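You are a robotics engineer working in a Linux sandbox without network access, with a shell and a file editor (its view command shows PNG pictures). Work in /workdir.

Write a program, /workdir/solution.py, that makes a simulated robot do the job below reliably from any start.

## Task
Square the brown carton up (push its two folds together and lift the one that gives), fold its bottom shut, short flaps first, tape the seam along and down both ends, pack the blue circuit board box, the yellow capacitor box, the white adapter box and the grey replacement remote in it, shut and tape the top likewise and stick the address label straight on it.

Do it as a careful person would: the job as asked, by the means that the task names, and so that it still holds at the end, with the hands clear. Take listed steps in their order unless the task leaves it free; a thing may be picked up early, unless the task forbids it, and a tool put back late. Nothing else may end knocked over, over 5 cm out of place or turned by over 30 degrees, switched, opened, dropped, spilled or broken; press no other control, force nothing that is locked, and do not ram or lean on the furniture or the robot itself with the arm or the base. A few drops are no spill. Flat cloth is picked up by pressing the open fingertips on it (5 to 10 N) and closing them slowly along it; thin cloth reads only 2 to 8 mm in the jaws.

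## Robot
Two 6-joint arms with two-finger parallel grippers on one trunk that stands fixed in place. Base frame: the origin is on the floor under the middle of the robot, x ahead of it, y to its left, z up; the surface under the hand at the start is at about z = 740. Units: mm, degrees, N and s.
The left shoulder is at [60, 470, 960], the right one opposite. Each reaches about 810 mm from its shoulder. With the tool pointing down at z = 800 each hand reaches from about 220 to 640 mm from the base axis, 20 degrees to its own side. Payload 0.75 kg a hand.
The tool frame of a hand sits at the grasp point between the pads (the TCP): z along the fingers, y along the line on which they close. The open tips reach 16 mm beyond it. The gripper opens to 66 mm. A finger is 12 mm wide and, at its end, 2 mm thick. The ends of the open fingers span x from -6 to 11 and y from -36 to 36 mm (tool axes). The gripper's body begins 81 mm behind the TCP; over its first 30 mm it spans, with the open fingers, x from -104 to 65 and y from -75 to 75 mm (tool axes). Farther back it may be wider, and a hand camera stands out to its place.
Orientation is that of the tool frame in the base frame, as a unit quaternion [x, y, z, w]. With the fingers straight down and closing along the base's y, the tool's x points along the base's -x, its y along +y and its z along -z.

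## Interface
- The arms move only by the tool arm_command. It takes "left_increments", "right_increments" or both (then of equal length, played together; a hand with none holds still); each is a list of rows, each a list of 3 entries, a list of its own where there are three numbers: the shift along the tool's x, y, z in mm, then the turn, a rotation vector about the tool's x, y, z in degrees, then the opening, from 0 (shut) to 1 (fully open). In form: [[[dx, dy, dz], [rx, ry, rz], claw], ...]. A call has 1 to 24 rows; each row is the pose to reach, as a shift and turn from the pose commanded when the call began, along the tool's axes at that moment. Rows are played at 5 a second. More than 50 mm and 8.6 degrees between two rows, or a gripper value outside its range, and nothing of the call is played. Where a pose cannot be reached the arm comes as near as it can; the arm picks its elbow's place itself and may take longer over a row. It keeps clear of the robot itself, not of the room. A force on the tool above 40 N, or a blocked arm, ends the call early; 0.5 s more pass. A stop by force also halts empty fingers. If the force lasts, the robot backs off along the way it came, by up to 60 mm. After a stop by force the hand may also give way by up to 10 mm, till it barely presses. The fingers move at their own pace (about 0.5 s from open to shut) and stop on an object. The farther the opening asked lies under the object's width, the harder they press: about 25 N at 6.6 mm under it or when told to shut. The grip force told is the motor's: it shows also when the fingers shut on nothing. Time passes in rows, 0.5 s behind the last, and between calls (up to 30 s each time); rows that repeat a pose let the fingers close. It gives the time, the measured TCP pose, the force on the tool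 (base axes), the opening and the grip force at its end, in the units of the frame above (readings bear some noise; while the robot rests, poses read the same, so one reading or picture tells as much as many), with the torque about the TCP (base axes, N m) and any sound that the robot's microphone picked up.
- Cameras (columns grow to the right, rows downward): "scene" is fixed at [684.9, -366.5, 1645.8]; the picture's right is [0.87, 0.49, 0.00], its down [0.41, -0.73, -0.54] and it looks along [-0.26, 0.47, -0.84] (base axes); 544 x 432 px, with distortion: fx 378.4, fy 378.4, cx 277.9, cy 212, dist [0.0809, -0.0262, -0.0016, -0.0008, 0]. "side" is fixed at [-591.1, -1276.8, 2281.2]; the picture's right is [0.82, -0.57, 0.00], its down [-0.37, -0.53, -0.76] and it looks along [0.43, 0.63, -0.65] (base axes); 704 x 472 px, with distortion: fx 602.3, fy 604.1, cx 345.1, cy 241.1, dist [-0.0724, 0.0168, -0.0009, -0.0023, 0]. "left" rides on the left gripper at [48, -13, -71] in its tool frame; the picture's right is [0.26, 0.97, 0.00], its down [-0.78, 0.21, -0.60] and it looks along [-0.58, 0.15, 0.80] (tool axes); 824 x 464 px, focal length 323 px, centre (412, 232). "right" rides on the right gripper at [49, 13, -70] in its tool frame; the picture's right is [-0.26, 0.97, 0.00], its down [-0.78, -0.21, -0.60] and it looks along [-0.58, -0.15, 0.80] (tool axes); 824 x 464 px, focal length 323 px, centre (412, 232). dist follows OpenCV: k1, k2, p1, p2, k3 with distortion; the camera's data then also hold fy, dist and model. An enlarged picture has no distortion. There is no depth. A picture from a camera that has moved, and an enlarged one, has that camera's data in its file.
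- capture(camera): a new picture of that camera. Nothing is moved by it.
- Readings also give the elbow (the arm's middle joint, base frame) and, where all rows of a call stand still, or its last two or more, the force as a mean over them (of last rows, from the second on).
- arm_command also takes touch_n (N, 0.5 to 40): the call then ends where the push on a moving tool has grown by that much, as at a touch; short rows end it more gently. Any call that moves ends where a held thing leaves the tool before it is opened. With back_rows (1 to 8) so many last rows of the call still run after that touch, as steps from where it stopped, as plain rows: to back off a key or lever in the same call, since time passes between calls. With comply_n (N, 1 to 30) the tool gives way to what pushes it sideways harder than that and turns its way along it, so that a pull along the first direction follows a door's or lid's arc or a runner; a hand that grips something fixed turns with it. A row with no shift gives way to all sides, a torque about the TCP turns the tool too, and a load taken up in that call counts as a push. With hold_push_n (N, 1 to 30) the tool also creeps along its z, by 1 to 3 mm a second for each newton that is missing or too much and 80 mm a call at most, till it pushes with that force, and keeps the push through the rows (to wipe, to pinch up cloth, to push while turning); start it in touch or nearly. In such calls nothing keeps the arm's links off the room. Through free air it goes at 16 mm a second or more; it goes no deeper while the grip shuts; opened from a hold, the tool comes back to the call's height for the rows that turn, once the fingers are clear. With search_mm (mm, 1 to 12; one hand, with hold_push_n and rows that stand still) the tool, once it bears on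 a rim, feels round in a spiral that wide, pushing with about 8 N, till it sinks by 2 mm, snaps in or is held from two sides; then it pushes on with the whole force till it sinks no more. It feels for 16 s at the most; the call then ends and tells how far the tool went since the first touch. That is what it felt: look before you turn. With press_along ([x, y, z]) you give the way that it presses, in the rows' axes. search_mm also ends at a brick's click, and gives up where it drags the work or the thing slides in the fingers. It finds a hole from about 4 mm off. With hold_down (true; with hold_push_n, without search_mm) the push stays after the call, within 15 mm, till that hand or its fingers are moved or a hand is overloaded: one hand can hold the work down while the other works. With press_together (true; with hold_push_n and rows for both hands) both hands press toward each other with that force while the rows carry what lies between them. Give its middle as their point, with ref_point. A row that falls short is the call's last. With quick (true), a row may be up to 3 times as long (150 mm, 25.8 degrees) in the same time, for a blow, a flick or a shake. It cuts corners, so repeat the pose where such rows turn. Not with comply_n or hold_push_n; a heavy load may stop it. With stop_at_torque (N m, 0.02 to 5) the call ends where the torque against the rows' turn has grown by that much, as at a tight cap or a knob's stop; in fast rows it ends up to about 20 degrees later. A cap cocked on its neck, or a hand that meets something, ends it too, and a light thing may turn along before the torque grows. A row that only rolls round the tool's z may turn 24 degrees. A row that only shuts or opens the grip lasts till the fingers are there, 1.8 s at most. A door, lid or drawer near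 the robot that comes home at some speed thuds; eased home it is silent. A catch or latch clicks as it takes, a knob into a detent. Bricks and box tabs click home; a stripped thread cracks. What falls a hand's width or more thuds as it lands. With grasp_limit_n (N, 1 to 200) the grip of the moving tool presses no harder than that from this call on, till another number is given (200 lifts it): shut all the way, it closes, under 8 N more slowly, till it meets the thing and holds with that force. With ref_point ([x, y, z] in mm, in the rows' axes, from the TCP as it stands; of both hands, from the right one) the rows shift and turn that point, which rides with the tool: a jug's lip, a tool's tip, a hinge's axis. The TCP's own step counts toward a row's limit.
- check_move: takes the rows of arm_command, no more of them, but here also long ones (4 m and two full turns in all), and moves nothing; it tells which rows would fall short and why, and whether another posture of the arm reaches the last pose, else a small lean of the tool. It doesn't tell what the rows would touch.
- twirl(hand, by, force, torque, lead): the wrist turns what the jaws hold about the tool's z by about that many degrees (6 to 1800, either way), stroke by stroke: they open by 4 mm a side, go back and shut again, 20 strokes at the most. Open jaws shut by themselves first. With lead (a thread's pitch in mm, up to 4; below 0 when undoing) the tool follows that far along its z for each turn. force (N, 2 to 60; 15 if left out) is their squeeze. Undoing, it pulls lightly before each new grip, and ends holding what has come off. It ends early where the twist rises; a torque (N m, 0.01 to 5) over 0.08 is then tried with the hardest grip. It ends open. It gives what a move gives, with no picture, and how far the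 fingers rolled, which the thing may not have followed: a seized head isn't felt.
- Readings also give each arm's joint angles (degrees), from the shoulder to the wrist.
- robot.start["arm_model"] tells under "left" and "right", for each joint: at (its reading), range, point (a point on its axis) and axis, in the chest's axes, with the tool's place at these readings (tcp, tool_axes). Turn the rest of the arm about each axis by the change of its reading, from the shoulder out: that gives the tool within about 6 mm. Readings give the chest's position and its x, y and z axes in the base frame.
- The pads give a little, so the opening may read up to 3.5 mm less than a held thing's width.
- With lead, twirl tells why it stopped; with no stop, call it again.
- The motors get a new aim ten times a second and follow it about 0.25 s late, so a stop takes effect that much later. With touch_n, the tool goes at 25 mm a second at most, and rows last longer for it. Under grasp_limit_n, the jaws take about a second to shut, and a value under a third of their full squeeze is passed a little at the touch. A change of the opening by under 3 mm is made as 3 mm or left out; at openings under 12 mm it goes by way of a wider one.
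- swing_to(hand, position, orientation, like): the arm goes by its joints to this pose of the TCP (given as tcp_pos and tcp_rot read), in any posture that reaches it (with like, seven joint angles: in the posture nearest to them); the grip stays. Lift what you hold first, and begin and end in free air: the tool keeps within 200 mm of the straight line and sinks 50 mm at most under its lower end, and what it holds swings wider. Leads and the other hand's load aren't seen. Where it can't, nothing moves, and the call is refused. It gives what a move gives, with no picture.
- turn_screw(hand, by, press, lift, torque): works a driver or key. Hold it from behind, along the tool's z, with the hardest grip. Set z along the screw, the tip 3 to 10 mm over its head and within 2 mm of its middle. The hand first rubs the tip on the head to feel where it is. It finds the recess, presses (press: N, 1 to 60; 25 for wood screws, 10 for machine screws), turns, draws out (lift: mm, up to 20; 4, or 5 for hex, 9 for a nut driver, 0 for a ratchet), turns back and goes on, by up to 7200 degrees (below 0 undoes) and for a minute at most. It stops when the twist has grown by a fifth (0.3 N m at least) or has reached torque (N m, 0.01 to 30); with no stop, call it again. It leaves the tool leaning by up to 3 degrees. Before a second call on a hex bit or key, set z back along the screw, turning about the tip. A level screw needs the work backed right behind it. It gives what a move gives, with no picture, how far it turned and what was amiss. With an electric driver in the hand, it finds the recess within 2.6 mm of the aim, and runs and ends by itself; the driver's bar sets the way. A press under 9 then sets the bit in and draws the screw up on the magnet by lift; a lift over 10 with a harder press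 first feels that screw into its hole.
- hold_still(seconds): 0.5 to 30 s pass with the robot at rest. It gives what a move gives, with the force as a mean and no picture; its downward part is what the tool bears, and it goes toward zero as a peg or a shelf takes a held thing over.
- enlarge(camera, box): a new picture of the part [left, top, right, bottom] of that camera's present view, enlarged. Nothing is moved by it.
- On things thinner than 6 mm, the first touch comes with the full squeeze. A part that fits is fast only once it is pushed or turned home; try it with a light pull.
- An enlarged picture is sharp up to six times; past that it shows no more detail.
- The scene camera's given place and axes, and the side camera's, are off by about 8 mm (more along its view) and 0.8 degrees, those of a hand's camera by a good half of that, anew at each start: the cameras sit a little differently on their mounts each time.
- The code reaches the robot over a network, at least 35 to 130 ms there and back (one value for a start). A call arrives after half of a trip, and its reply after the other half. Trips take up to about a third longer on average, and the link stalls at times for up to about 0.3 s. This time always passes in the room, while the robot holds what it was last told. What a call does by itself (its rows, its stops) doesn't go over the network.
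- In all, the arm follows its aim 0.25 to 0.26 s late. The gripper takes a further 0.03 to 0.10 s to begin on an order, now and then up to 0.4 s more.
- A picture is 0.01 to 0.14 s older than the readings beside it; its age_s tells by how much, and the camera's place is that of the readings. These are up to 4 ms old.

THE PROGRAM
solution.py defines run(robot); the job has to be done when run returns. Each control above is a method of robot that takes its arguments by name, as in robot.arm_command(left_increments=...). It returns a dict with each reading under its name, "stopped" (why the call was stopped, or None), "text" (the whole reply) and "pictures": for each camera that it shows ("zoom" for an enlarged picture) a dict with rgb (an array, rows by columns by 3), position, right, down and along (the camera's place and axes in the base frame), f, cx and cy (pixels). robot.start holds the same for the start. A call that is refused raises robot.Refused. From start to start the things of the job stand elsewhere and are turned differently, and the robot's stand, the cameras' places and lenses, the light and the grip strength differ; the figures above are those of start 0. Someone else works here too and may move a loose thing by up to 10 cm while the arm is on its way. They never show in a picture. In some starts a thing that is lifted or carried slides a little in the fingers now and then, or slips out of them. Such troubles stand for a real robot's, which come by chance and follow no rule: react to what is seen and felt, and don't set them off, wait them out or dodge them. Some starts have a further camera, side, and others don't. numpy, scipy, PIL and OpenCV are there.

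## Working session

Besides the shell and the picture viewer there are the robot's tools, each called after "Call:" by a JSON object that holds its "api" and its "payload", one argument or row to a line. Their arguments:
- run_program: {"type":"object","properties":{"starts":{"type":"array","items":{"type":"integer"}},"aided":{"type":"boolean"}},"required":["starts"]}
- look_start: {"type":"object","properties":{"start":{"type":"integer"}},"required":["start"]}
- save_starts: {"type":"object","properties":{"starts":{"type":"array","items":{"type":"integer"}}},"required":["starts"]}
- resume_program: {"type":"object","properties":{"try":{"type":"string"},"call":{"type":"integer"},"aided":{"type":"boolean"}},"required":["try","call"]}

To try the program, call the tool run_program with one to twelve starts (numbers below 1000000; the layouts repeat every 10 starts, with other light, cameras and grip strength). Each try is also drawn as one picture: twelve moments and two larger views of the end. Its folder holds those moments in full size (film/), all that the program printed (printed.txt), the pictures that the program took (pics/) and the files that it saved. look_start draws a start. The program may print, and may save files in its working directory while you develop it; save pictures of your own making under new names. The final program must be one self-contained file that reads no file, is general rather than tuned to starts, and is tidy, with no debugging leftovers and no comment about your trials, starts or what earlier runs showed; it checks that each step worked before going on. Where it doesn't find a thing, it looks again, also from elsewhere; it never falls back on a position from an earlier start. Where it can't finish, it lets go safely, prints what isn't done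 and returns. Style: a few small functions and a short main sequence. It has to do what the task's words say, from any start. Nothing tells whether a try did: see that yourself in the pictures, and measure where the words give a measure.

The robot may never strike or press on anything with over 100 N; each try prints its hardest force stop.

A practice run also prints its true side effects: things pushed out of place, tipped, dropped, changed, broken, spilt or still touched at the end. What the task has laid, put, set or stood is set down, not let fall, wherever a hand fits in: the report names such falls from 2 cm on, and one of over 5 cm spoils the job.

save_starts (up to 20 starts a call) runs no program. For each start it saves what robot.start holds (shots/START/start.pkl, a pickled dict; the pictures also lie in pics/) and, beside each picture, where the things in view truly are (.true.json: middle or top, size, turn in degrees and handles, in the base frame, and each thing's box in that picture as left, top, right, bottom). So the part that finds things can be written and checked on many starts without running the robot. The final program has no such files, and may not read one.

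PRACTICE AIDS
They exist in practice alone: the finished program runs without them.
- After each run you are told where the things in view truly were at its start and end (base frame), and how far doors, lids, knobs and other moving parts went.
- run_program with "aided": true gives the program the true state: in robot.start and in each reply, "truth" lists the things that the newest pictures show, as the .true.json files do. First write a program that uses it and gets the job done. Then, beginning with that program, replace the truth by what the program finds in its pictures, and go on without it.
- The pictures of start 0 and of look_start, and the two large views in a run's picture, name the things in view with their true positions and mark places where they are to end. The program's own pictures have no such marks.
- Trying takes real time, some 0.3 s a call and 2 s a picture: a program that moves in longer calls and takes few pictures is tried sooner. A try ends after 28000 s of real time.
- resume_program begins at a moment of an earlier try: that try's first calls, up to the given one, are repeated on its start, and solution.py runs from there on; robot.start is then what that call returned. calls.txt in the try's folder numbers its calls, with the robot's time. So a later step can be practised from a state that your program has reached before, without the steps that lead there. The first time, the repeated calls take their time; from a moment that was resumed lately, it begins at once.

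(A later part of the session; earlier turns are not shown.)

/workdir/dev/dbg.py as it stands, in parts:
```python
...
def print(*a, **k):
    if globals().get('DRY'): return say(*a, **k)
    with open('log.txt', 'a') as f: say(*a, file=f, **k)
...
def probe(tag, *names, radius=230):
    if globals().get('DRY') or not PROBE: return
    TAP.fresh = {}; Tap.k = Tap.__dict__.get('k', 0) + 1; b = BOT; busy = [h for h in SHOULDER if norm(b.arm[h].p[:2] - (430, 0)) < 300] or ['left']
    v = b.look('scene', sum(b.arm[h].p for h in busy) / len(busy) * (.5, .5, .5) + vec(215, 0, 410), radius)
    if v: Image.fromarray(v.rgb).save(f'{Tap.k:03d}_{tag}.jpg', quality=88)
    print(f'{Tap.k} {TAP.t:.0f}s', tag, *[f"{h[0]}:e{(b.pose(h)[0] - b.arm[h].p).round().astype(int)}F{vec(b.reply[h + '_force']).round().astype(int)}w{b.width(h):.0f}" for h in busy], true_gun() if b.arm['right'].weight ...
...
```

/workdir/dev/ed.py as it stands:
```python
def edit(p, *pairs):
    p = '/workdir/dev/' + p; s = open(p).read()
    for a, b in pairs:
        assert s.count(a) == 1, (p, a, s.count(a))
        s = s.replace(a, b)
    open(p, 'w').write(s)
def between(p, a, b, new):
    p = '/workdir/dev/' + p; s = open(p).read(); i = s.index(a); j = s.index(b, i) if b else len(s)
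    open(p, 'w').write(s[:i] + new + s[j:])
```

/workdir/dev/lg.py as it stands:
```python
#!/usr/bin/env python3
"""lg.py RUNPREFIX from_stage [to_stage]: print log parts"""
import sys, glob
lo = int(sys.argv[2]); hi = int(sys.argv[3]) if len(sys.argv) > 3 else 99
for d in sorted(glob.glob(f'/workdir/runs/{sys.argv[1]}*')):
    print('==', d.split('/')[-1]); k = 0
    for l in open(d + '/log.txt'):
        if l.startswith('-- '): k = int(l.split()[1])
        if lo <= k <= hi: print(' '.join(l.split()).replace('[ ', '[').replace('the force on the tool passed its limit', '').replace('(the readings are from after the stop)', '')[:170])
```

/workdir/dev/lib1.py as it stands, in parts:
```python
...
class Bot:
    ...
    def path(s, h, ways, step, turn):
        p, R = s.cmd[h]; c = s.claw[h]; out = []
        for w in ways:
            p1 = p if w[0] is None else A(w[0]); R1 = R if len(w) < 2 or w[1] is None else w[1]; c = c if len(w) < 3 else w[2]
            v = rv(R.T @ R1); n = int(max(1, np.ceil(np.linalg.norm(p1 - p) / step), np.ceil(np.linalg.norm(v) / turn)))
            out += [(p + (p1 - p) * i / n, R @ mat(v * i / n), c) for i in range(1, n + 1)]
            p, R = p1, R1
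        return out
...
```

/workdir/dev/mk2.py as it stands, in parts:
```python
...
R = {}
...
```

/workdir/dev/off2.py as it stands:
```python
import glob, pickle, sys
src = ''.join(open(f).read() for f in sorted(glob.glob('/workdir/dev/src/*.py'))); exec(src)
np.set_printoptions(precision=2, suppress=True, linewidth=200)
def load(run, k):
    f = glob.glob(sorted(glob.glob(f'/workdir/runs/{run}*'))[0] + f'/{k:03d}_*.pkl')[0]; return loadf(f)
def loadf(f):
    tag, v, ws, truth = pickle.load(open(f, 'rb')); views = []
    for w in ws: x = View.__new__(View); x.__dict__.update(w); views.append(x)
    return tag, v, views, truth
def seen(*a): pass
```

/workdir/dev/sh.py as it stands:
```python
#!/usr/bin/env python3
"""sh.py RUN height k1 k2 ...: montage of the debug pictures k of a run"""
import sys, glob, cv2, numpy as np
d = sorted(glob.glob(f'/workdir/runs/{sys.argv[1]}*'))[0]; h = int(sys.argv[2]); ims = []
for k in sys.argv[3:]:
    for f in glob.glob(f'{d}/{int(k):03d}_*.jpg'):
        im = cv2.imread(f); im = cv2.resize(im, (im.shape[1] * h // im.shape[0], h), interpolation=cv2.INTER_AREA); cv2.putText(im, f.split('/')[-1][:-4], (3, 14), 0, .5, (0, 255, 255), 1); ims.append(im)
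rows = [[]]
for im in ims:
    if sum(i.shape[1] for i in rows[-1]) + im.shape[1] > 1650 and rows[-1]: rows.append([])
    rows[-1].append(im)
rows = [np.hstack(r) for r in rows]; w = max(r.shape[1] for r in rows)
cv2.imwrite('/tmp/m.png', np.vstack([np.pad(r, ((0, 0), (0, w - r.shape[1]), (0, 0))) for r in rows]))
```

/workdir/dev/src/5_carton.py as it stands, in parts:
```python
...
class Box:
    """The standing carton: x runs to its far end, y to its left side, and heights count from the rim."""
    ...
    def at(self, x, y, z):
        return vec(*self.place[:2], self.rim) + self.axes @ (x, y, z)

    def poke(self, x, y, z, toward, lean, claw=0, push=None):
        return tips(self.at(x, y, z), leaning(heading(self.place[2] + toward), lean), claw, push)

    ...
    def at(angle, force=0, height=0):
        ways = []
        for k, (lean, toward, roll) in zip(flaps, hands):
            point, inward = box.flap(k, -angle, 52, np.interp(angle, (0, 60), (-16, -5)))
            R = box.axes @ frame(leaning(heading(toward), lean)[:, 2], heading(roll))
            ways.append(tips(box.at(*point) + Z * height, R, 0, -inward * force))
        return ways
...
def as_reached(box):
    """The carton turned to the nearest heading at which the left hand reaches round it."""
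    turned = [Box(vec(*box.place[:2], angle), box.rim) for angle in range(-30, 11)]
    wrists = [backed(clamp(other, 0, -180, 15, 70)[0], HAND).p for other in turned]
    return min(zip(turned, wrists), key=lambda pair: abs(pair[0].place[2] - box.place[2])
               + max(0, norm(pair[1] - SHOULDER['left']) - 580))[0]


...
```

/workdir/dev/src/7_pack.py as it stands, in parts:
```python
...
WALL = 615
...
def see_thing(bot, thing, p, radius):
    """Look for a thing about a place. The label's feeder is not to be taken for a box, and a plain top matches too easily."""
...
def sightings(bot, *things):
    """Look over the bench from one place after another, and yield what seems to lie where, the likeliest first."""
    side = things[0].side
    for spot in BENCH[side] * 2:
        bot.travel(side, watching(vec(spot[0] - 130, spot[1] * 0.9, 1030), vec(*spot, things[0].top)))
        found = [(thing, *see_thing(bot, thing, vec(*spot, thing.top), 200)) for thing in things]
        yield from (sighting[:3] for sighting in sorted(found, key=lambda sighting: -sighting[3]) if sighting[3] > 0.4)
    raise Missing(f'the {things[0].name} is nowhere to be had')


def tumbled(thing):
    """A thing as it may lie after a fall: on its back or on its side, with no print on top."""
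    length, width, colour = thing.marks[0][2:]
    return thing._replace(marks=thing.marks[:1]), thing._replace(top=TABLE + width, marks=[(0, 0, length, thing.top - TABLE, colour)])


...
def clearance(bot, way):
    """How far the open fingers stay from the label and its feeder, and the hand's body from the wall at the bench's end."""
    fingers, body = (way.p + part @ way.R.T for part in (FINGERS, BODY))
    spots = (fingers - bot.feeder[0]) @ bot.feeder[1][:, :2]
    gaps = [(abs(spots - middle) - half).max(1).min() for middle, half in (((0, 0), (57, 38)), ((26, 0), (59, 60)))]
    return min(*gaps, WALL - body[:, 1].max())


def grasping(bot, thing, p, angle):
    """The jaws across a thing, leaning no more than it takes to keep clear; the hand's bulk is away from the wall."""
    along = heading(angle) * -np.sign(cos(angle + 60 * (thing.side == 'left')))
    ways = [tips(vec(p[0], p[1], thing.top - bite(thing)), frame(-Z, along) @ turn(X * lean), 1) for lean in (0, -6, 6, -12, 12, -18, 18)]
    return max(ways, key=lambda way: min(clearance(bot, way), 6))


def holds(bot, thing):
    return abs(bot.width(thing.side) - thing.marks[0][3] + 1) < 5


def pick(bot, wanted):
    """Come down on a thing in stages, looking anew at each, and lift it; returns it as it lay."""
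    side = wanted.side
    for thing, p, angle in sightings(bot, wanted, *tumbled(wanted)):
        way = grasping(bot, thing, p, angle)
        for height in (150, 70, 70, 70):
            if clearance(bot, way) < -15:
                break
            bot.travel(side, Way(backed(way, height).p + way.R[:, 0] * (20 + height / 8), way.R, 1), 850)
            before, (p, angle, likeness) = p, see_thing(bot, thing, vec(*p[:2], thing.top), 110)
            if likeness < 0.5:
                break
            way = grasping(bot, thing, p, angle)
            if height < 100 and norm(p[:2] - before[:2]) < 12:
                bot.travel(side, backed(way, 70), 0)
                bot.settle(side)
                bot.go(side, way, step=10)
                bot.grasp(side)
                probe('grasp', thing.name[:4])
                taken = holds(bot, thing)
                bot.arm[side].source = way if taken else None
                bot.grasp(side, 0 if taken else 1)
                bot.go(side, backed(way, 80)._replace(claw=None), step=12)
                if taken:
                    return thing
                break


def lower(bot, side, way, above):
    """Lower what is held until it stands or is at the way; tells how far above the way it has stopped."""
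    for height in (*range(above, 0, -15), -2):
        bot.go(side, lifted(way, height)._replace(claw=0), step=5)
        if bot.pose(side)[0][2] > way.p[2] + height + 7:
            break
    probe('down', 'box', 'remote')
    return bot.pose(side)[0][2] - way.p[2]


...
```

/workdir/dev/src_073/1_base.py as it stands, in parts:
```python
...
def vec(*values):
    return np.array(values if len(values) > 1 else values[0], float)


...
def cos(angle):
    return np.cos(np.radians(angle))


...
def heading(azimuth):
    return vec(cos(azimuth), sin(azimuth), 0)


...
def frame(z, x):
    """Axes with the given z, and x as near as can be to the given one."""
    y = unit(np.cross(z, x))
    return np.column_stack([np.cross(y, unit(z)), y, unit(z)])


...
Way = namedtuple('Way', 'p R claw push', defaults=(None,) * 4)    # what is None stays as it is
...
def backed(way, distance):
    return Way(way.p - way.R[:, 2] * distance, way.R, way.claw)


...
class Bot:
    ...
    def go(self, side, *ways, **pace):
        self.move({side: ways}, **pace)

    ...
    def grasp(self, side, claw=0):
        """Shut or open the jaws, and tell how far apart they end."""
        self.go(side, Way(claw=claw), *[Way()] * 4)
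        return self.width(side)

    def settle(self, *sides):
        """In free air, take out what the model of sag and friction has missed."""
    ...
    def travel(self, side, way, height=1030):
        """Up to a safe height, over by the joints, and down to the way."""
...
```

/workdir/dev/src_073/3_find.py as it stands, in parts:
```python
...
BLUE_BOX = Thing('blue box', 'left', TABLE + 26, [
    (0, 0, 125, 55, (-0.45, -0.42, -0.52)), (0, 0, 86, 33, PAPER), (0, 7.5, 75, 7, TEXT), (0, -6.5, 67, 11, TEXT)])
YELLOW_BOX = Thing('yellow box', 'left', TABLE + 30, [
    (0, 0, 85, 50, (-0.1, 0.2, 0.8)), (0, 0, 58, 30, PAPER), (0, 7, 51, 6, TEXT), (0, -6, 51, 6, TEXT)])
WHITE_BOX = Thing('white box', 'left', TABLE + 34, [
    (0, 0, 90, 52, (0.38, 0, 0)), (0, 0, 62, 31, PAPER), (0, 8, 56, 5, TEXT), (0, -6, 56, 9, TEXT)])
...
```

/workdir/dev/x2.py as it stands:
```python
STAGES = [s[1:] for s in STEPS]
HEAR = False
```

```bash
cd /workdir/dev; ./lg.py 073_start37 11 13 2>/dev/null | cut -c1-150 | head -60
```

```text
== 073_start37
-- 11 pack
112 1992s box [388.3 29.4 -20.2 92. -32. -35.8 -41.5 -38.2] q0.90 3 | c[360 -48 792]y160t90 bb90 fb90 w88 lb90 rb90 bt-46 ft-48 rt-32 lt-33
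113 2000s yellow box_r200 [383.1 432.2 776.9 23.7] q0.77 1 | yellow[385 432 755]y24.0t0
114 2004s yellow box_r110 [384. 432.2 775.1 23.7] q0.83 1 | yellow[385 432 755]y24.0t0
115 2008s yellow box_r110 [384.3 432.1 773.2 23.8] q0.82 1 | yellow[385 432 755]y24.0t0
116 2016s grasp l:e[2 1 2]F[1 0 6]w49 c[360 -48 792]y160t90 yellow[385 431 755]y24.0t0 bt-46 w88 bb90 rb90 rt-32
117 2020s yellow box_r25 [384.7 432.8 848.5 23.5] q0.73 1 | yellow[384 431 834]y23.0t1
118 2040s down l:e[0 -2 3]F[-2 1 4]w49 c[360 -48 792]y160t90 blue c[386 29 757]y-110.0t0 yellow[451 1 770]y-111.0t20 white [535 427 757]y-117.0t0 grey
-- 12 pack
119 2049s box [387.9 28.9 -19.6 91.6 -31.9 -35. -41.6 -42.9] q0.88 3 | c[360 -48 792]y160t90 lb90 w88 fb90 bb90 lt-33 rb90 bt-46 ft-48 rt-32
120 2057s white box_r200 [537. 430.4 773.3 242.9] q0.75 1 | white [535 427 757]y-117.0t0
121 2067s white box_r110 [535.7 428.1 773.2 63.2] q0.63 1 | white [535 427 757]y-117.0t0
122 2071s white box_r110 [535.9 428.9 773.8 242.7] q0.59 1 | white [535 427 757]y-117.0t0
123 2080s grasp l:e[1 -1 1]F[-1 -1 2]w0 c[360 -48 792]y160t90 white [537 379 771]y-120.0t67 bt-46 bb90 lb90
124 2093s white box_r200 [664.7 406.8 775.7 -1.9] q0.46 1 | white [547 375 766]y-143.0t90
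125 2099s white box_r110 [746. 536.7 774.1 104.1] q0.50 1 | white [547 375 766]y-143.0t90
126 2106s white box_r200 [365.9 660.1 774. 233.6] q0.46 1 | white [547 375 766]y-143.0t90
127 2111s white box_r200 [472.3 81.3 776.9 337.1] q0.48 1 | white [547 375 766]y-143.0t90
128 2116s white box_r110 [459.4 -2. 771.3 70.9] q0.41 1 | white [547 375 766]y-143.0t90
129 2121s white box_r200 [387.4 31.4 773. 249.7] q0.52 1 | white [547 375 766]y-143.0t90
130 2130s white box_r110 [458.3 -3.5 768.2 249.5] q0.51 1 | white [547 375 766]y-143.0t90
TXT 2134.1 left hand out of reach, approached as far as the arm can: row 2 (row 2: the arm is stretched; short by 4.0 mm and 0.0 degrees)
131 2134s white box_r110 [456.5 -4.4 770.4 248.8] q0.40 1 | white [547 375 766]y-143.0t90
132 2144s white box_r200 [605.5 408. 775.5 0.2] q0.46 1 | white [547 375 766]y-143.0t90
133 2149s white box_r110 [662.8 378.5 778.6 94.8] q0.45 1 | white [547 375 766]y-143.0t90
134 2155s white box_r200 [664.2 408.9 774.7 -1.3] q0.48 1 | white [547 375 766]y-143.0t90
135 2160s white box_r110 [748.8 539.3 773.9 104.1] q0.50 1 | white [547 375 766]y-143.0t90
136 2168s white box_r200 [362.2 660.5 774.1 233.5] q0.46 1 | white [547 375 766]y-143.0t90
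137 2168s white box_r200 [360.7 659. 773.9 233.6] q0.60 1 | white [547 375 766]y-143.0t90
138 2168s white box_r200 [339. 642.5 791.9 233.6] q0.61 1 | white [547 375 766]y-143.0t90
139 2175s white box_r200 [465. 83.1 775.8 336.8] q0.47 1 | white [547 375 766]y-143.0t90
140 2180s white box_r110 [458.1 -2. 771.8 69. ] q0.38 1 | white [547 375 766]y-143.0t90
141 2180s white box_r200 [558.4 394.3 779.1 48.3] q0.59 1 | white [547 375 766]y-143.0t90
142 2192s white box_r110 [539.4 357.6 768.5 216.4] q0.57 1 | white [547 375 766]y-143.0t90
143 2196s white box_r110 [634.5 269.4 773.8 292.6] q0.57 1 | white [547 375 766]y-143.0t90
144 2202s white box_r110 [514.4 236.3 774. 40.1] q0.64 1 | white [547 375 766]y-143.0t90
145 2208s white box_r110 [449.9 230.4 778.6 198.9] q0.67 1 | white [547 375 766]y-143.0t90
146 2208s white box_r200 [397.3 222.2 792.8 198.8] q0.66 1 | white [547 375 766]y-143.0t90
147 2221s white box_r110 [448.9 185.7 791.8 2.2] q0.56 1 | white [547 375 766]y-143.0t90
148 2224s white box_r110 [523.6 134. 791.3 160.7] q0.58 1 | white [547 375 766]y-143.0t90
149 2229s white box_r110 [552.9 78.7 791.3 312.4] q0.55 1 | white [547 375 766]y-143.0t90
150 2234s white box_r110 [650.7 86.7 792.1 165.8] q0.60 1 | white [547 375 766]y-143.0t90
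151 2240s white box_r200 [416.4 -31.8 773.8 223. ] q0.53 1 | white [547 375 766]y-143.0t90
152 2250s white box_r110 [370.4 7.6 779.6 45.3] q0.55 1 | white [547 375 766]y-143.0t90
153 2254s white box_r110 [374.8 18.8 773.2 45.1] q0.45 1 | white [547 375 766]y-143.0t90
RAISE the white box is nowhere to be had ['_run_module_as_main', '_run_code', 'pack', 'pick', 'sightings']
154 2264s white box_r80 [417.2 -29.4 780.4 224.1] q0.53 1 | white [547 375 766]y-143.0t90
155 2264s white box_r80 [410.7 -20. 808.5 224.1] q0.46 1 | white [547 375 766]y-143.0t90
156 2264s white box_r80 [416.3 -29.5 781.9 224.4] q0.68 1 | white [547 375 766]y-143.0t90
-- 13 pack
157 2275s box [419.2 -32.3 -45. 92.8 -12.9 -33.6 -43.1 -46.1] q0.88 3 | c[361 -91 792]y134t90 rt-32 bt-48 w88 rb90
RAISE the left hand cannot reach [501. 97. 906.] ['travel', 'go', 'move', 'plan', 'order']
pack: the left hand cannot reach [501. 97. 906.]
WITHDRAW 2280.3
158 2280s mishap l:e[-51 22 93]F[-12 5 0]w66 c[361 -91 792]y134t90 blue c[418 -33 757]y-137.0t0 yellow[466 -89 762]y-137.0t0 white [547 375 766]y-143.
159 2293s box [418.4 -33.9 -46.2 93.2 -33.3 -35.5 -45. -45.5] q0.87 3 | c[361 -91 792]y134t90 bt-48 rt-32 w88 ft-47 lt-33 rb90 bb90
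RAISE the left hand cannot reach [501. 94. 906.] ['travel', 'go', 'move', 'plan', 'order']
pack: the left hand cannot reach [501. 94. 906.]
WITHDRAW 2297.5
```

```bash
cd /workdir/dev; python3 - <<'EOF'
from ed import *
edit('src/7_pack.py', ("""        yield from (sighting[:3] for sighting in sorted(found, key=lambda sighting: -sighting[3]) if sighting[3] > 0.4)
""", """        for thing, p, angle, likeness in sorted(found, key=lambda sighting: -sighting[3]):
            if likeness > 0.4 and p[1] < WALL and not Box(bot.place, bot.rim).covers(p):
                yield thing, p, angle
"""))
edit('src/5_carton.py', ("""    def poke(self, x, y, z, toward""", """    def covers(self, p):
        return (abs((p - self.at(0, 0, 0)) @ self.axes)[:2] < (140, 110)).all()

    def poke(self, x, y, z, toward"""))
between('src/7_pack.py', "def pick(bot, wanted):", "def lower(", '''def hover(bot, thing, p, angle):
    """Come down over a thing in stages, looking anew at each; returns the way to grasp it, or None if it is lost."""
    for height in (150, 70, 35, 35, 35):
        way = grasping(bot, thing, p, angle)
        if clearance(bot, way) < -15 or Box(bot.place, bot.rim).covers(p):
            return None
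        bot.travel(thing.side, Way(backed(way, height).p + way.R[:, 0] * (height - 35) / 3, way.R, 1), 850)
        bot.settle(thing.side)
        before, (p, angle, likeness) = p, see_thing(bot, thing, vec(*p[:2], thing.top), 110)
        if likeness < 0.5:
            return None
        if height == 35 and norm(p[:2] - before[:2]) < 8:
            return grasping(bot, thing, p, angle)
    return None


def pick(bot, wanted):
    """Find a thing and lift it; returns it as it lay."""
    side = wanted.side
    for thing, p, angle in sightings(bot, wanted, *tumbled(wanted)):
        way = hover(bot, thing, p, angle)
        if way:
            bot.go(side, backed(way, 30), way, step=10)
            bot.grasp(side)
            probe('grasp', thing.name[:4])
            taken = holds(bot, thing)
            bot.arm[side].source = way if taken else None
            bot.grasp(side, 0 if taken else 1)
            bot.go(side, backed(way, 80)._replace(claw=None), step=12)
            if taken:
                return thing


''')
EOF
./mk2.py x2.py; for s in 1 6 4 9 2; do ./dry2.py $s | cut -c1-200; done; grep -h "_r25 " ../runs/07[23]*/log.txt | awk '{print $3, $(NF-3), $(NF-4)}' | grep -o "^[a-z]* .*q0\.[0-9]*" | sed -E 's/ .*q/ /' | sort | awk '{a[$1]=a[$1]" "$2} END{for(k in a) print k, a[k]}'
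```

```text
 dry done 513 calls 1270 s
 dry done 515 calls 1277 s
 dry done 511 calls 1258 s
 dry done 511 calls 1269 s
 dry done 513 calls 1272 s
```

```bash
cd /workdir/runs; for n in "blue box" "yellow box" "white box" remote; do echo -n "$n r25: "; grep -h "${n}_r25 " 07[23]*/log.txt | grep -o " q0\.[0-9]*" | sort | tr -d '\n'; echo;  echo -n "$n r110: "; grep -h "${n}_r110 " 072*/log.txt | grep -o " q0\.[0-9]*" | sort | tr -d '\n'; echo; done; cd ../dev; ./sh.py 073_start37 300 117 121 122 123
```

```text
blue box r25:  q0.45 q0.46 q0.48 q0.48 q0.49 q0.49 q0.50 q0.51 q0.54 q0.55 q0.56 q0.56 q0.56 q0.57 q0.60 q0.61 q0.61
blue box r110:  q0.65 q0.66 q0.68 q0.69 q0.69 q0.70 q0.71 q0.72 q0.73 q0.73 q0.74 q0.76 q0.77 q0.77 q0.78 q0.79
yellow box r25:  q0.61 q0.63 q0.64 q0.65 q0.66 q0.67 q0.67 q0.67 q0.67 q0.69 q0.69 q0.70 q0.71 q0.71 q0.71 q0.73 q0.73
yellow box r110:  q0.71 q0.72 q0.72 q0.72 q0.73 q0.74 q0.75 q0.75 q0.76 q0.76 q0.77 q0.77 q0.77 q0.78 q0.82 q0.82
white box r25:  q0.31 q0.32 q0.33 q0.34 q0.35 q0.37 q0.39 q0.39 q0.40 q0.40 q0.40 q0.40 q0.42 q0.42 q0.42 q0.45
white box r110:  q0.49 q0.49 q0.58 q0.60 q0.61 q0.62 q0.62 q0.63 q0.64 q0.65 q0.67 q0.69 q0.69 q0.71 q0.72 q0.74 q0.74 q0.75 q0.76 q0.76
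remote r25:  q0.43 q0.43 q0.43 q0.44 q0.44 q0.45 q0.46 q0.46 q0.46 q0.49 q0.49 q0.49 q0.53 q0.53 q0.57 q0.59
remote r110:  q0.71 q0.72 q0.72 q0.73 q0.73 q0.74 q0.74 q0.74 q0.74 q0.75 q0.76 q0.76 q0.77 q0.78 q0.82 q0.82
```

View /tmp/m.png

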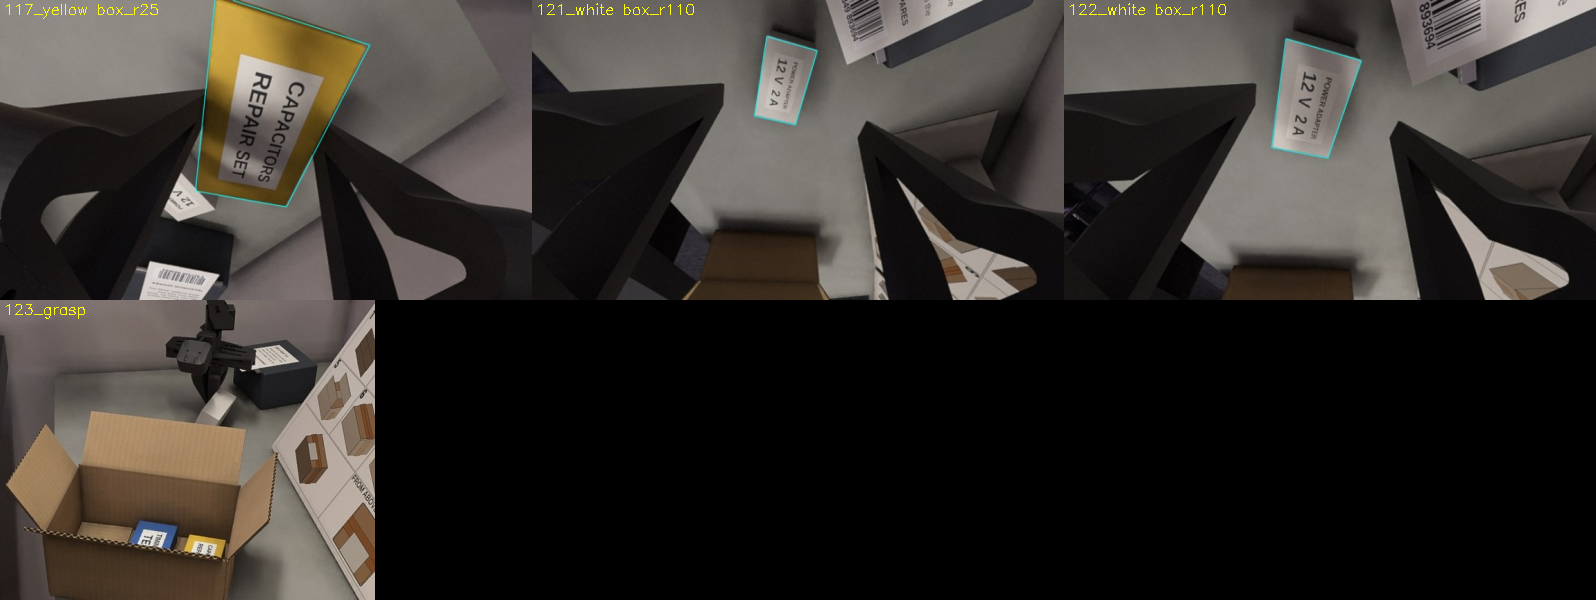

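```bash
cd /workdir/dev; cat > t12.py <<'EOF'
exec(open('/workdir/dev/off2.py').read())
import os
class B: pass
for d in sorted(glob.glob('/workdir/runs/07[1-3]*')):
    lab = sorted(glob.glob(d + '/*label_r60.pkl'))
    if not lab: continue
    v = loadf(lab[0])[1]; b = B(); b.feeder = vec(v[0], v[1], 817), frame(Z, heading(v[3]) * np.sign(cos(v[3]))); out = []
    L = open(d + '/log.txt').read().split('\n')
    for i, l in enumerate(L):
        if ' grasp l:' in l:
            m = re.match(r'(\d+) \d+s (\w+) box_r110 \[(.*?)\]', L[i - 1])
            if not m: continue
            th = {'blue': BLUE_BOX, 'yellow': YELLOW_BOX, 'white': WHITE_BOX}[m[2]]; x = vec([float(s) for s in m[3].split()])
            w = grasping(b, th, x[:3], x[3]); out.append(f"{m[2]} lean{np.degrees(np.arcsin(w.R[2, 1])):.0f} cl{clearance(b, w):.0f} {re.search(r'w[0-9]+', l)[0]}")
    print(os.path.basename(d), *out, sep=' | ')
EOF
python3 t12.py
```

```text
071_start10 | blue lean6 cl17 w55 | yellow lean0 cl83 w48 | white lean12 cl3 w54
071_start11 | blue lean0 cl122 w54 | yellow lean0 cl109 w48 | white lean0 cl49 w51
071_start12 | blue lean0 cl18 w54 | yellow lean0 cl24 w49 | white lean-18 cl-19 w52
071_start13 | blue lean-6 cl15 w55 | yellow lean0 cl134 w48 | white lean0 cl18 w51
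071_start14 | blue lean0 cl51 w54 | yellow lean0 cl62 w49 | white lean0 cl21 w52
071_start15 | blue lean6 cl10 w55 | yellow lean0 cl126 w48 | white lean0 cl28 w51
071_start16 | blue lean0 cl78 w54 | yellow lean0 cl64 w48 | white lean18 cl6 w56
071_start17 | blue lean6 cl15 w55 | yellow lean0 cl117 w0 | yellow lean0 cl34 w48 | white lean0 cl33 w51
071_start18 | blue lean0 cl16 w54 | blue lean0 cl16 w54 | yellow lean0 cl141 w48 | white lean0 cl25 w51
071_start19 | blue lean0 cl51 w54 | yellow lean6 cl11 w49 | white lean0 cl70 w51
072_start20 | blue lean6 cl13 w55 | yellow lean0 cl84 w48 | white lean12 cl3 w54
072_start22 | blue lean0 cl69 w54 | yellow lean0 cl25 w48 | white lean0 cl55 w51
072_start23 | blue lean-6 cl14 w55 | yellow lean0 cl133 w49 | white lean0 cl19 w52
072_start24 | blue lean0 cl53 w54 | yellow lean0 cl63 w48 | white lean0 cl21 w51
072_start25 | blue lean6 cl10 w55 | yellow lean0 cl125 w48 | white lean0 cl27 w51
072_start27 | blue lean6 cl14 w55 | yellow lean0 cl115 w48 | white lean0 cl33 w51
072_start28 | blue lean0 cl14 w54 | yellow lean0 cl141 w48 | white lean0 cl25 w0 | white lean0 cl94 w51
072_start29 | blue lean0 cl49 w54 | yellow lean6 cl9 w49 | white lean0 cl69 w51
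073_start21 | blue lean0 cl120 w54 | yellow lean0 cl109 w48 | white lean0 cl47 w52
073_start23 | blue lean0 cl6 w54 | yellow lean0 cl133 w49 | white lean0 cl18 w52
073_start26 | blue lean0 cl79 w54 | yellow lean0 cl63 w48 | white lean18 cl6 w56
073_start28 | blue lean0 cl13 w54 | yellow lean0 cl141 w48 | white lean0 cl25 w51
073_start30 | blue lean0 cl6 w54 | yellow lean0 cl82 w49 | white lean12 cl2 w54
073_start31 | blue lean0 cl120 w54 | yellow lean0 cl109 w48 | white lean0 cl46 w52 | white lean0 cl53 w52
073_start32 | blue lean0 cl18 w54 | yellow lean0 cl25 w48 | white lean-18 cl-20 w51
073_start35 | blue lean12 cl18 w57 | yellow lean0 cl122 w48 | white lean0 cl28 w52
073_start37 | blue lean6 cl12 w55 | yellow lean0 cl114 w49 | white lean0 cl33 w0
```

```bash
cd /workdir/dev; python3 - <<'EOF'
from ed import *
edit('src/7_pack.py', ("""        if likeness < 0.5:
            return None
        if height == 35 and norm(p[:2] - before[:2]) < 8:
            return grasping(bot, thing, p, angle)
    return None
""", """        if height == 35 and norm(p[:2] - before[:2]) < 8 and likeness > 0.35:
            return grasping(bot, thing, p, angle)
        if likeness < 0.5:
            break
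    return None
"""), ("""clearance(bot, way) < -15 or Box(bot.place, bot.rim).covers(p):
            return None""", """clearance(bot, way) < -28 or Box(bot.place, bot.rim).covers(p):
            break"""))
EOF
./mk2.py x2.py; ./dry2.py 2 | cut -c1-200
```

```text
 dry done 513 calls 1272 s
```

Call:
{"api": "run_program", "payload": {
  "starts": [21,26,34,37,32,28,35,33,39,31],
  "aided": true
}}

```text
start 21: the program ran to its end; ended at 1975 s after 927 calls; force stops 0; side effects: none; picture: runs/075_start21/film.png
truly, at the start (base frame, mm): brown carton middle [434.0, 219.0, 742.0], turned -74.0 degrees; blue circuit board box middle [373.0, 432.0, 753.0], turned -88.0 degrees; brown carton inside top [391.0, 206.0, 818.0], turned -74.0 degrees; yellow capacitor box middle [481.0, 403.0, 755.0], turned 22.0 degrees; white adapter box middle [512.0, 499.0, 757.0], turned 15.0 degrees; grey replacement remote middle [482.0, -283.0, 749.0], turned -173.0 degrees; address label middle [688.0, 494.0, 815.0], turned -123.0 degrees; brown carton back bottom flap middle [391.0, 50.0, 751.0], turned to 0.0 degrees (shut 90.0, open 0.0); brown carton right bottom flap middle [405.0, 18.0, 744.0], turned to -0.0 degrees (shut 90.0, open 0.0); brown carton front bottom flap middle [349.0, 194.0, 742.0], turned to 0.0 degrees (shut 90.0, open 0.0); brown carton back wall middle [477.0, 75.0, 751.0], turned to 178.0 degrees (shut 90.0, open 0.0); brown carton right wall middle [487.0, 41.0, 744.0], turned to 2.0 degrees (shut 90.0, open 0.0); brown carton left bottom flap middle [343.0, 229.0, 748.0], turned to 0.0 degrees (shut 90.0, open 0.0); brown carton left wall middle [424.0, 253.0, 748.0], turned to 2.0 degrees (shut 90.0, open 0.0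); red tape gun middle [497.0, -147.0, 769.0], turned 11.0 degrees; brown carton back top flap middle [562.0, 101.0, 751.0], turned to 0.0 degrees (shut 90.0, open 0.0)
truly, at the end (base frame, mm): brown carton middle [452.0, 50.0, 792.0], turned -180.0 degrees; blue circuit board box middle [448.0, 131.0, 756.0], turned -90.0 degrees; brown carton inside top [451.0, 127.0, 748.0], turned -180.0 degrees; yellow capacitor box middle [522.0, 128.0, 762.0], turned -90.0 degrees; white adapter box middle [379.0, 130.0, 764.0], turned -89.0 degrees; grey replacement remote middle [456.0, 118.0, 789.0], turned -179.0 degrees; address label middle [450.0, 93.0, 845.0], turned -93.0 degrees; brown carton back top flap middle [445.0, 166.0, 843.0], turned to 90.1 degrees (shut 90.0, open 0.0); brown carton right top flap middle [375.0, 128.0, 839.0], turned to 89.9 degrees (shut 90.0, open 0.0); brown carton back wall middle [445.0, 204.0, 792.0], turned to 92.4 degrees (shut 90.0, open 0.0); red screen brush middle [368.0, -478.0, 785.0], turned -90.0 degrees; brown carton left top flap middle [522.0, 126.0, 839.0], turned to 89.9 degrees (shut 90.0, open 0.0); brown carton front top flap middle [451.0, 88.0, 843.0], turned to 90.2 degrees (shut 90.0, open 0.0); brown carton right wall middle [336.0, 127.0, 792.0], turned to 87.6 degrees (shut 90.0, open 0.0); brown carton back bottom flap middle [445.0, 166.0, 742.0], turned to 90.0 degrees (shut 90.0, open 0.0); brown carton left wall middle [560.0, 127.0, 792.0], turned to 87.6 degrees (shut 90.0, open 0.0)
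truly, parts that move: brown carton back bottom flap turns from 90 (shut) to 0 (open) degrees: 0 at the start, -3.2 to 90.4 on the way, 90 at the end; brown carton right bottom flap turns from 90 (shut) to 0 (open) degrees: -0 at the start, -0 to 152.2 on the way, 89.7 at the end; brown carton front bottom flap turns from 90 (shut) to 0 (open) degrees: 0 at the start, -1.5 to 90.3 on the way, 90 at the end; brown carton back wall turns from 90 (shut) to 0 (open) degrees: 178 at the start, 45 to 178 on the way, 92.4 at the end; brown carton right wall turns from 90 (shut) to 0 (open) degrees: 2 at the start, 2 to 135 on the way, 87.6 at the end; brown carton left bottom flap turns from 90 (shut) to 0 (open) degrees: 0 at the start, -0.9 to 148.1 on the way, 89.7 at the end; brown carton left wall turns from 90 (shut) to 0 (open) degrees: 2 at the start, 2 to 135 on the way, 87.6 at the end; brown carton back top flap turns from 90 (shut) to 0 (open) degrees: 0 at the start, -96.3 to 90.8 on the way, 90.1 at the end

start 26: the program ran to its end; ended at 2340 s after 1109 calls; force stops 0; side effects: none; picture: runs/075_start26/film.png
truly, at the start (base frame, mm): blue circuit board box middle [369.0, 466.0, 753.0], turned -83.0 degrees; brown carton inside top [477.0, 229.0, 818.0], turned -95.0 degrees; yellow capacitor box middle [471.0, 470.0, 755.0], turned -104.0 degrees; white adapter box middle [558.0, 489.0, 757.0], turned -82.0 degrees; grey replacement remote middle [599.0, -285.0, 749.0], turned -13.0 degrees; address label middle [664.0, 526.0, 815.0], turned -114.0 degrees; brown carton back bottom flap middle [419.0, 84.0, 751.0], turned to 0.0 degrees (shut 90.0, open 0.0); brown carton right bottom flap middle [420.0, 49.0, 744.0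], turned to -0.0 degrees (shut 90.0, open 0.0); brown carton back wall middle [508.0, 76.0, 751.0], turned to 178.0 degrees (shut 90.0, open 0.0); brown carton right wall middle [504.0, 41.0, 744.0], turned to 2.0 degrees (shut 90.0, open 0.0); brown carton front bottom flap middle [433.0, 234.0, 742.0], turned to 0.0 degrees (shut 90.0, open 0.0); brown carton left bottom flap middle [441.0, 268.0, 748.0], turned to 0.0 degrees (shut 90.0, open 0.0); red tape gun middle [512.0, -128.0, 769.0], turned -13.0 degrees; brown carton right top flap middle [589.0, 33.0, 744.0], turned to -0.0 degrees (shut 90.0, open 0.0); brown carton left wall middle [525.0, 260.0, 748.0], turned to 2.0 degrees (shut 90.0, open 0.0); brown carton back top flap middle [596.0, 67.0, 751.0], turned to 0.0 degrees (shut 90.0, open 0.0)
truly, at the end (base frame, mm): brown carton middle [455.0, 39.0, 792.0], turned 179.0 degrees; blue circuit board box middle [453.0, 114.0, 756.0], turned -88.0 degrees; brown carton inside top [455.0, 116.0, 748.0], turned 179.0 degrees; yellow capacitor box middle [523.0, 112.0, 762.0], turned -90.0 degrees; white adapter box middle [382.0, 112.0, 764.0], turned -90.0 degrees; grey replacement remote middle [448.0, 101.0, 789.0], turned 1.0 degrees; address label middle [458.0, 79.0, 845.0], turned -92.0 degrees; brown carton back top flap middle [450.0, 155.0, 843.0], turned to 90.0 degrees (shut 90.0, open 0.0); brown carton right top flap middle [379.0, 118.0, 839.0], turned to 89.9 degrees (shut 90.0, open 0.0); brown carton back wall middle [451.0, 193.0, 792.0], turned to 92.2 degrees (shut 90.0, open 0.0); green polish jar middle [372.0, -538.0, 769.0], turned -90.0 degrees; red screen brush middle [368.0, -478.0, 785.0], turned -90.0 degrees; brown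 carton front top flap middle [455.0, 77.0, 843.0], turned to 90.2 degrees (shut 90.0, open 0.0); brown carton left top flap middle [526.0, 114.0, 839.0], turned to 89.9 degrees (shut 90.0, open 0.0); brown carton right wall middle [341.0, 117.0, 792.0], turned to 87.8 degrees (shut 90.0, open 0.0); brown carton back bottom flap middle [450.0, 155.0, 742.0], turned to 90.0 degrees (shut 90.0, open 0.0)
truly, parts that move: brown carton back bottom flap turns from 90 (shut) to 0 (open) degrees: 0 at the start, -2.6 to 90.4 on the way, 90 at the end; brown carton right bottom flap turns from 90 (shut) to 0 (open) degrees: -0 at the start, -0 to 152.9 on the way, 89.7 at the end; brown carton back wall turns from 90 (shut) to 0 (open) degrees: 178 at the start, 45 to 178 on the way, 92.2 at the end; brown carton right wall turns from 90 (shut) to 0 (open) degrees: 2 at the start, 2 to 135 on the way, 87.8 at the end; brown carton front bottom flap turns from 90 (shut) to 0 (open) degrees: 0 at the start, -1.5 to 90.4 on the way, 90 at the end; brown carton left bottom flap turns from 90 (shut) to 0 (open) degrees: 0 at the start, 0 to 145.4 on the way, 89.7 at the end; brown carton right top flap turns from 90 (shut) to 0 (open) degrees: -0 at the start, -68.7 to 119.8 on the way, 89.9 at the end; brown carton left wall turns from 90 (shut) to 0 (open) degrees: 2 at the start, 2 to 135 on the way, 87.8 at the end

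start 34: the program ran to its end; ended at 2379 s after 1212 calls; force stops 0; side effects: none; picture: runs/075_start34/film.png
truly, at the start (base frame, mm): brown carton middle [345.0, 217.0, 742.0], turned -85.0 degrees; blue circuit board box middle [347.0, 505.0, 753.0], turned 112.0 degrees; brown carton inside top [301.0, 213.0, 818.0], turned -85.0 degrees; yellow capacitor box middle [499.0, 377.0, 755.0], turned 68.0 degrees; white adapter box middle [491.0, 510.0, 757.0], turned -87.0 degrees; grey replacement remote middle [446.0, -278.0, 749.0], turned -151.0 degrees; address label middle [638.0, 473.0, 815.0], turned -58.0 degrees; brown carton back bottom flap middle [270.0, 60.0, 751.0], turned to 0.0 degrees (shut 90.0, open 0.0); brown carton right bottom flap middle [277.0, 25.0, 744.0], turned to -0.0 degrees (shut 90.0, open 0.0); brown carton back wall middle [359.0, 68.0, 751.0], turned to 178.0 degrees (shut 90.0, open 0.0); brown carton right wall middle [362.0, 33.0, 744.0], turned to 2.0 degrees (shut 90.0, open 0.0); red tape gun middle [414.0, -108.0, 769.0], turned -6.0 degrees; brown carton back top flap middle [447.0, 76.0, 751.0], turned to 0.0 degrees (shut 90.0, open 0.0); brown carton left wall middle [342.0, 252.0, 748.0], turned to 2.0 degrees (shut 90.0, open 0.0); brown carton left bottom flap middle [258.0, 245.0, 748.0], turned to 0.0 degrees (shut 90.0, open 0.0); brown carton left top flap middle [427.0, 260.0, 748.0], turned to 0.0 degrees (shut 90.0, open 0.0)
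truly, at the end (base frame, mm): brown carton middle [450.0, 48.0, 792.0], turned -179.0 degrees; blue circuit board box middle [447.0, 130.0, 757.0], turned 91.0 degrees; brown carton inside top [449.0, 125.0, 748.0], turned -179.0 degrees; yellow capacitor box middle [525.0, 128.0, 762.0], turned 91.0 degrees; white adapter box middle [491.0, 510.0, 757.0], turned -87.0 degrees; grey replacement remote middle [452.0, 115.0, 782.0], turned -179.0 degrees; address label middle [449.0, 91.0, 845.0], turned -89.0 degrees; brown carton back top flap middle [443.0, 163.0, 843.0], turned to 90.1 degrees (shut 90.0, open 0.0); green polish jar middle [272.0, -538.0, 769.0], turned -90.0 degrees; red screen brush middle [268.0, -478.0, 785.0], turned -90.0 degrees; brown carton right top flap middle [372.0, 125.0, 839.0], turned to 89.9 degrees (shut 90.0, open 0.0); brown carton back wall middle [443.0, 201.0, 792.0], turned to 92.2 degrees (shut 90.0, open 0.0); brown carton front top flap middle [449.0, 86.0, 843.0], turned to 90.2 degrees (shut 90.0, open 0.0); brown carton left top flap middle [520.0, 124.0, 839.0], turned to 89.9 degrees (shut 90.0, open 0.0); brown carton right wall middle [334.0, 123.0, 792.0], turned to 87.8 degrees (shut 90.0, open 0.0); brown carton back bottom flap middle [443.0, 163.0, 742.0], turned to 90.0 degrees (shut 90.0, open 0.0)
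truly, parts that move: brown carton back bottom flap turns from 90 (shut) to 0 (open) degrees: 0 at the start, -3 to 90.4 on the way, 90 at the end; brown carton right bottom flap turns from 90 (shut) to 0 (open) degrees: -0 at the start, -0 to 153.6 on the way, 89.9 at the end; brown carton back wall turns from 90 (shut) to 0 (open) degrees: 178 at the start, 45 to 178 on the way, 92.2 at the end; brown carton right wall turns from 90 (shut) to 0 (open) degrees: 2 at the start, 2 to 135 on the way, 87.8 at the end; brown carton back top flap turns from 90 (shut) to 0 (open) degrees: 0 at the start, -93.1 to 90.3 on the way, 90.1 at the end; brown carton left wall turns from 90 (shut) to 0 (open) degrees: 2 at the start, 2 to 135 on the way, 87.8 at the end; brown carton left bottom flap turns from 90 (shut) to 0 (open) degrees: 0 at the start, -0.5 to 146.1 on the way, 89.7 at the end; brown carton left top flap turns from 90 (shut) to 0 (open) degrees: 0 at the start, -67.2 to 123.8 on the way, 89.9 at the end

start 37: the program ran to its end; ended at 3041 s after 1742 calls; force stops 2, the hardest at 42 N; side effects: so gun is still touched; picture: runs/075_start37/film.png
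truly, at the start (base frame, mm): brown carton middle [452.0, 243.0, 742.0], turned -83.0 degrees; blue circuit board box middle [336.0, 538.0, 753.0], turned 1.0 degrees; brown carton inside top [408.0, 238.0, 818.0], turned -83.0 degrees; yellow capacitor box middle [385.0, 432.0, 755.0], turned 24.0 degrees; white adapter box middle [535.0, 427.0, 757.0], turned -117.0 degrees; grey replacement remote middle [392.0, -286.0, 749.0], turned -144.0 degrees; address label middle [645.0, 498.0, 815.0], turned -76.0 degrees; brown carton back bottom flap middle [382.0, 84.0, 751.0], turned to 0.0 degrees (shut 90.0, open 0.0); brown carton right bottom flap middle [390.0, 50.0, 744.0], turned to -0.0 degrees (shut 90.0, open 0.0); brown carton back wall middle [470.0, 95.0, 751.0], turned to 178.0 degrees (shut 90.0, open 0.0); brown carton right wall middle [475.0, 60.0, 744.0], turned to 2.0 degrees (shut 90.0, open 0.0); brown carton front bottom flap middle [364.0, 233.0, 742.0], turned to 0.0 degrees (shut 90.0, open 0.0); red tape gun middle [439.0, -129.0, 769.0], turned -5.0 degrees; brown carton left bottom flap middle [364.0, 268.0, 748.0], turned to 0.0 degrees (shut 90.0, open 0.0); brown carton right top flap middle [559.0, 70.0, 744.0], turned to -0.0 degrees (shut 90.0, open 0.0); brown carton back top flap middle [558.0, 105.0, 751.0], turned to 0.0 degrees (shut 90.0, open 0.0)
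truly, at the end (base frame, mm): brown carton middle [357.0, -47.0, 792.0], turned 160.0 degrees; blue circuit board box middle [384.0, 32.0, 757.0], turned -110.0 degrees; brown carton inside top [383.0, 25.0, 748.0], turned 160.0 degrees; yellow capacitor box middle [454.0, 3.0, 762.0], turned -109.0 degrees; white adapter box middle [535.0, 427.0, 757.0], turned -117.0 degrees; grey replacement remote middle [392.0, -286.0, 749.0], turned -144.0 degrees; address label middle [645.0, 498.0, 815.0], turned -76.0 degrees; brown carton back top flap middle [416.0, 123.0, 871.0], turned to -43.5 degrees (shut 90.0, open 0.0); green polish jar middle [322.0, -538.0, 769.0], turned -90.0 degrees; red screen brush middle [318.0, -478.0, 785.0], turned -90.0 degrees; brown carton right top flap middle [258.0, 70.0, 872.0], turned to -31.8 degrees (shut 90.0, open 0.0); brown carton back wall middle [407.0, 98.0, 792.0], turned to 90.8 degrees (shut 90.0, open 0.0); brown carton right wall middle [277.0, 63.0, 792.0], turned to 89.2 degrees (shut 90.0, open 0.0); screen care caddy middle [502.0, -465.0, 755.0], turned -90.0 degrees; brown carton back bottom flap middle [394.0, 62.0, 742.0], turned to 90.3 degrees (shut 90.0, open 0.0); brown carton left top flap middle [508.0, -19.0, 871.0], turned to -34.1 degrees (shut 90.0, open 0.0)
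truly, parts that move: brown carton back bottom flap turns from 90 (shut) to 0 (open) degrees: 0 at the start, -2.4 to 90.5 on the way, 90.3 at the end; brown carton right bottom flap turns from 90 (shut) to 0 (open) degrees: -0 at the start, -0 to 152.5 on the way, 90 at the end; brown carton back wall turns from 90 (shut) to 0 (open) degrees: 178 at the start, 45 to 178 on the way, 90.8 at the end; brown carton right wall turns from 90 (shut) to 0 (open) degrees: 2 at the start, 2 to 135 on the way, 89.2 at the end; brown carton front bottom flap turns from 90 (shut) to 0 (open) degrees: 0 at the start, -1.5 to 90.5 on the way, 90.3 at the end; brown carton left bottom flap turns from 90 (shut) to 0 (open) degrees: 0 at the start, -1.3 to 146.8 on the way, 90 at the end; brown carton right top flap turns from 90 (shut) to 0 (open) degrees: -0 at the start, -67.1 to -0 on the way, -31.8 at the end; brown carton back top flap turns from 90 (shut) to 0 (open) degrees: 0 at the start, -88.4 to 1.6 on the way, -43.5 at the end
TROUBLE at stage 12 3040.6 given up []

start 32: the program ran to its end; ended at 2367 s after 1149 calls; force stops 0; side effects: none; picture: runs/075_start32/film.png
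truly, at the start (base frame, mm): blue circuit board box middle [407.0, 483.0, 753.0], turned -96.0 degrees; brown carton inside top [460.0, 241.0, 818.0], turned -111.0 degrees; yellow capacitor box middle [521.0, 541.0, 755.0], turned 51.0 degrees; white adapter box middle [526.0, 425.0, 757.0], turned -94.0 degrees; grey replacement remote middle [469.0, -316.0, 749.0], turned 173.0 degrees; address label middle [679.0, 530.0, 815.0], turned -93.0 degrees; brown carton back bottom flap middle [366.0, 116.0, 751.0], turned to 0.0 degrees (shut 90.0, open 0.0); brown carton back wall middle [449.0, 85.0, 751.0], turned to 178.0 degrees (shut 90.0, open 0.0); brown carton right top flap middle [516.0, 22.0, 744.0], turned to -0.0 degrees (shut 90.0, open 0.0); brown carton left bottom flap middle [435.0, 288.0, 748.0], turned to 0.0 degrees (shut 90.0, open 0.0); brown carton back top flap middle [532.0, 53.0, 751.0], turned to 0.0 degrees (shut 90.0, open 0.0); brown carton front bottom flap middle [419.0, 256.0, 742.0], turned to 0.0 degrees (shut 90.0, open 0.0); red tape gun middle [502.0, -151.0, 769.0], turned 0.0 degrees; brown carton left wall middle [514.0, 258.0, 748.0], turned to 2.0 degrees (shut 90.0, open 0.0); brown carton front top flap middle [585.0, 193.0, 742.0], turned to 0.0 degrees (shut 90.0, open 0.0); brown carton left top flap middle [594.0, 228.0, 748.0], turned to 0.0 degrees (shut 90.0, open 0.0)
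truly, at the end (base frame, mm): brown carton middle [450.0, 47.0, 792.0], turned -180.0 degrees; blue circuit board box middle [446.0, 130.0, 756.0], turned -90.0 degrees; brown carton inside top [449.0, 124.0, 748.0], turned -180.0 degrees; yellow capacitor box middle [517.0, 128.0, 762.0], turned 89.0 degrees; white adapter box middle [375.0, 127.0, 764.0], turned -90.0 degrees; grey replacement remote middle [450.0, 116.0, 789.0], turned -178.0 degrees; address label middle [450.0, 91.0, 845.0], turned -93.0 degrees; brown carton back top flap middle [444.0, 162.0, 843.0], turned to 90.1 degrees (shut 90.0, open 0.0); brown carton right top flap middle [373.0, 125.0, 839.0], turned to 89.9 degrees (shut 90.0, open 0.0); green polish jar middle [372.0, -538.0, 769.0], turned -90.0 degrees; red screen brush middle [368.0, -478.0, 785.0], turned -90.0 degrees; brown carton back wall middle [443.0, 200.0, 792.0], turned to 92.3 degrees (shut 90.0, open 0.0); brown carton front top flap middle [450.0, 85.0, 843.0], turned to 90.2 degrees (shut 90.0, open 0.0); brown carton left top flap middle [520.0, 122.0, 839.0], turned to 89.9 degrees (shut 90.0, open 0.0); brown carton right wall middle [335.0, 123.0, 792.0], turned to 87.7 degrees (shut 90.0, open 0.0); brown carton back bottom flap middle [444.0, 162.0, 742.0], turned to 90.0 degrees (shut 90.0, open 0.0)
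truly, parts that move: brown carton back bottom flap turns from 90 (shut) to 0 (open) degrees: 0 at the start, -2.5 to 90.4 on the way, 90 at the end; brown carton back wall turns from 90 (shut) to 0 (open) degrees: 178 at the start, 45 to 178 on the way, 92.3 at the end; brown carton right top flap turns from 90 (shut) to 0 (open) degrees: -0 at the start, -63.4 to 119.9 on the way, 89.9 at the end; brown carton left bottom flap turns from 90 (shut) to 0 (open) degrees: 0 at the start, 0 to 145.5 on the way, 89.7 at the end; brown carton back top flap turns from 90 (shut) to 0 (open) degrees: 0 at the start, -93.1 to 90.7 on the way, 90.1 at the end; brown carton front bottom flap turns from 90 (shut) to 0 (open) degrees: 0 at the start, -1.5 to 90.4 on the way, 90 at the end; brown carton left wall turns from 90 (shut) to 0 (open) degrees: 2 at the start, 2 to 135 on the way, 87.7 at the end; brown carton front top flap turns from 90 (shut) to 0 (open) degrees: 0 at the start, -94 to 90.3 on the way, 90.2 at the end

start 28: the program ran to its end; ended at 2017 s after 935 calls; force stops 0; side effects: none; picture: runs/075_start28/film.png
truly, at the start (base frame, mm): brown carton middle [412.0, 220.0, 742.0], turned -91.0 degrees; blue circuit board box middle [409.0, 531.0, 753.0], turned -24.0 degrees; brown carton inside top [367.0, 221.0, 818.0], turned -91.0 degrees; yellow capacitor box middle [395.0, 392.0, 755.0], turned -31.0 degrees; white adapter box middle [513.0, 410.0, 757.0], turned -62.0 degrees; grey replacement remote middle [383.0, -254.0, 749.0], turned 172.0 degrees; address label middle [653.0, 489.0, 815.0], turned -105.0 degrees; brown carton back bottom flap middle [321.0, 71.0, 751.0], turned to 0.0 degrees (shut 90.0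, open 0.0); brown carton right bottom flap middle [325.0, 36.0, 744.0], turned to -0.0 degrees (shut 90.0, open 0.0); brown carton back wall middle [410.0, 70.0, 751.0], turned to 178.0 degrees (shut 90.0, open 0.0); brown carton right wall middle [410.0, 35.0, 744.0], turned to 2.0 degrees (shut 90.0, open 0.0); brown carton front bottom flap middle [323.0, 221.0, 742.0], turned to 0.0 degrees (shut 90.0, open 0.0); brown carton left bottom flap middle [327.0, 256.0, 748.0], turned to 0.0 degrees (shut 90.0, open 0.0); brown carton back top flap middle [499.0, 69.0, 751.0], turned to 0.0 degrees (shut 90.0, open 0.0); brown carton right top flap middle [494.0, 34.0, 744.0], turned to -0.0 degrees (shut 90.0, open 0.0); brown carton left wall middle [412.0, 255.0, 748.0], turned to 2.0 degrees (shut 90.0, open 0.0)
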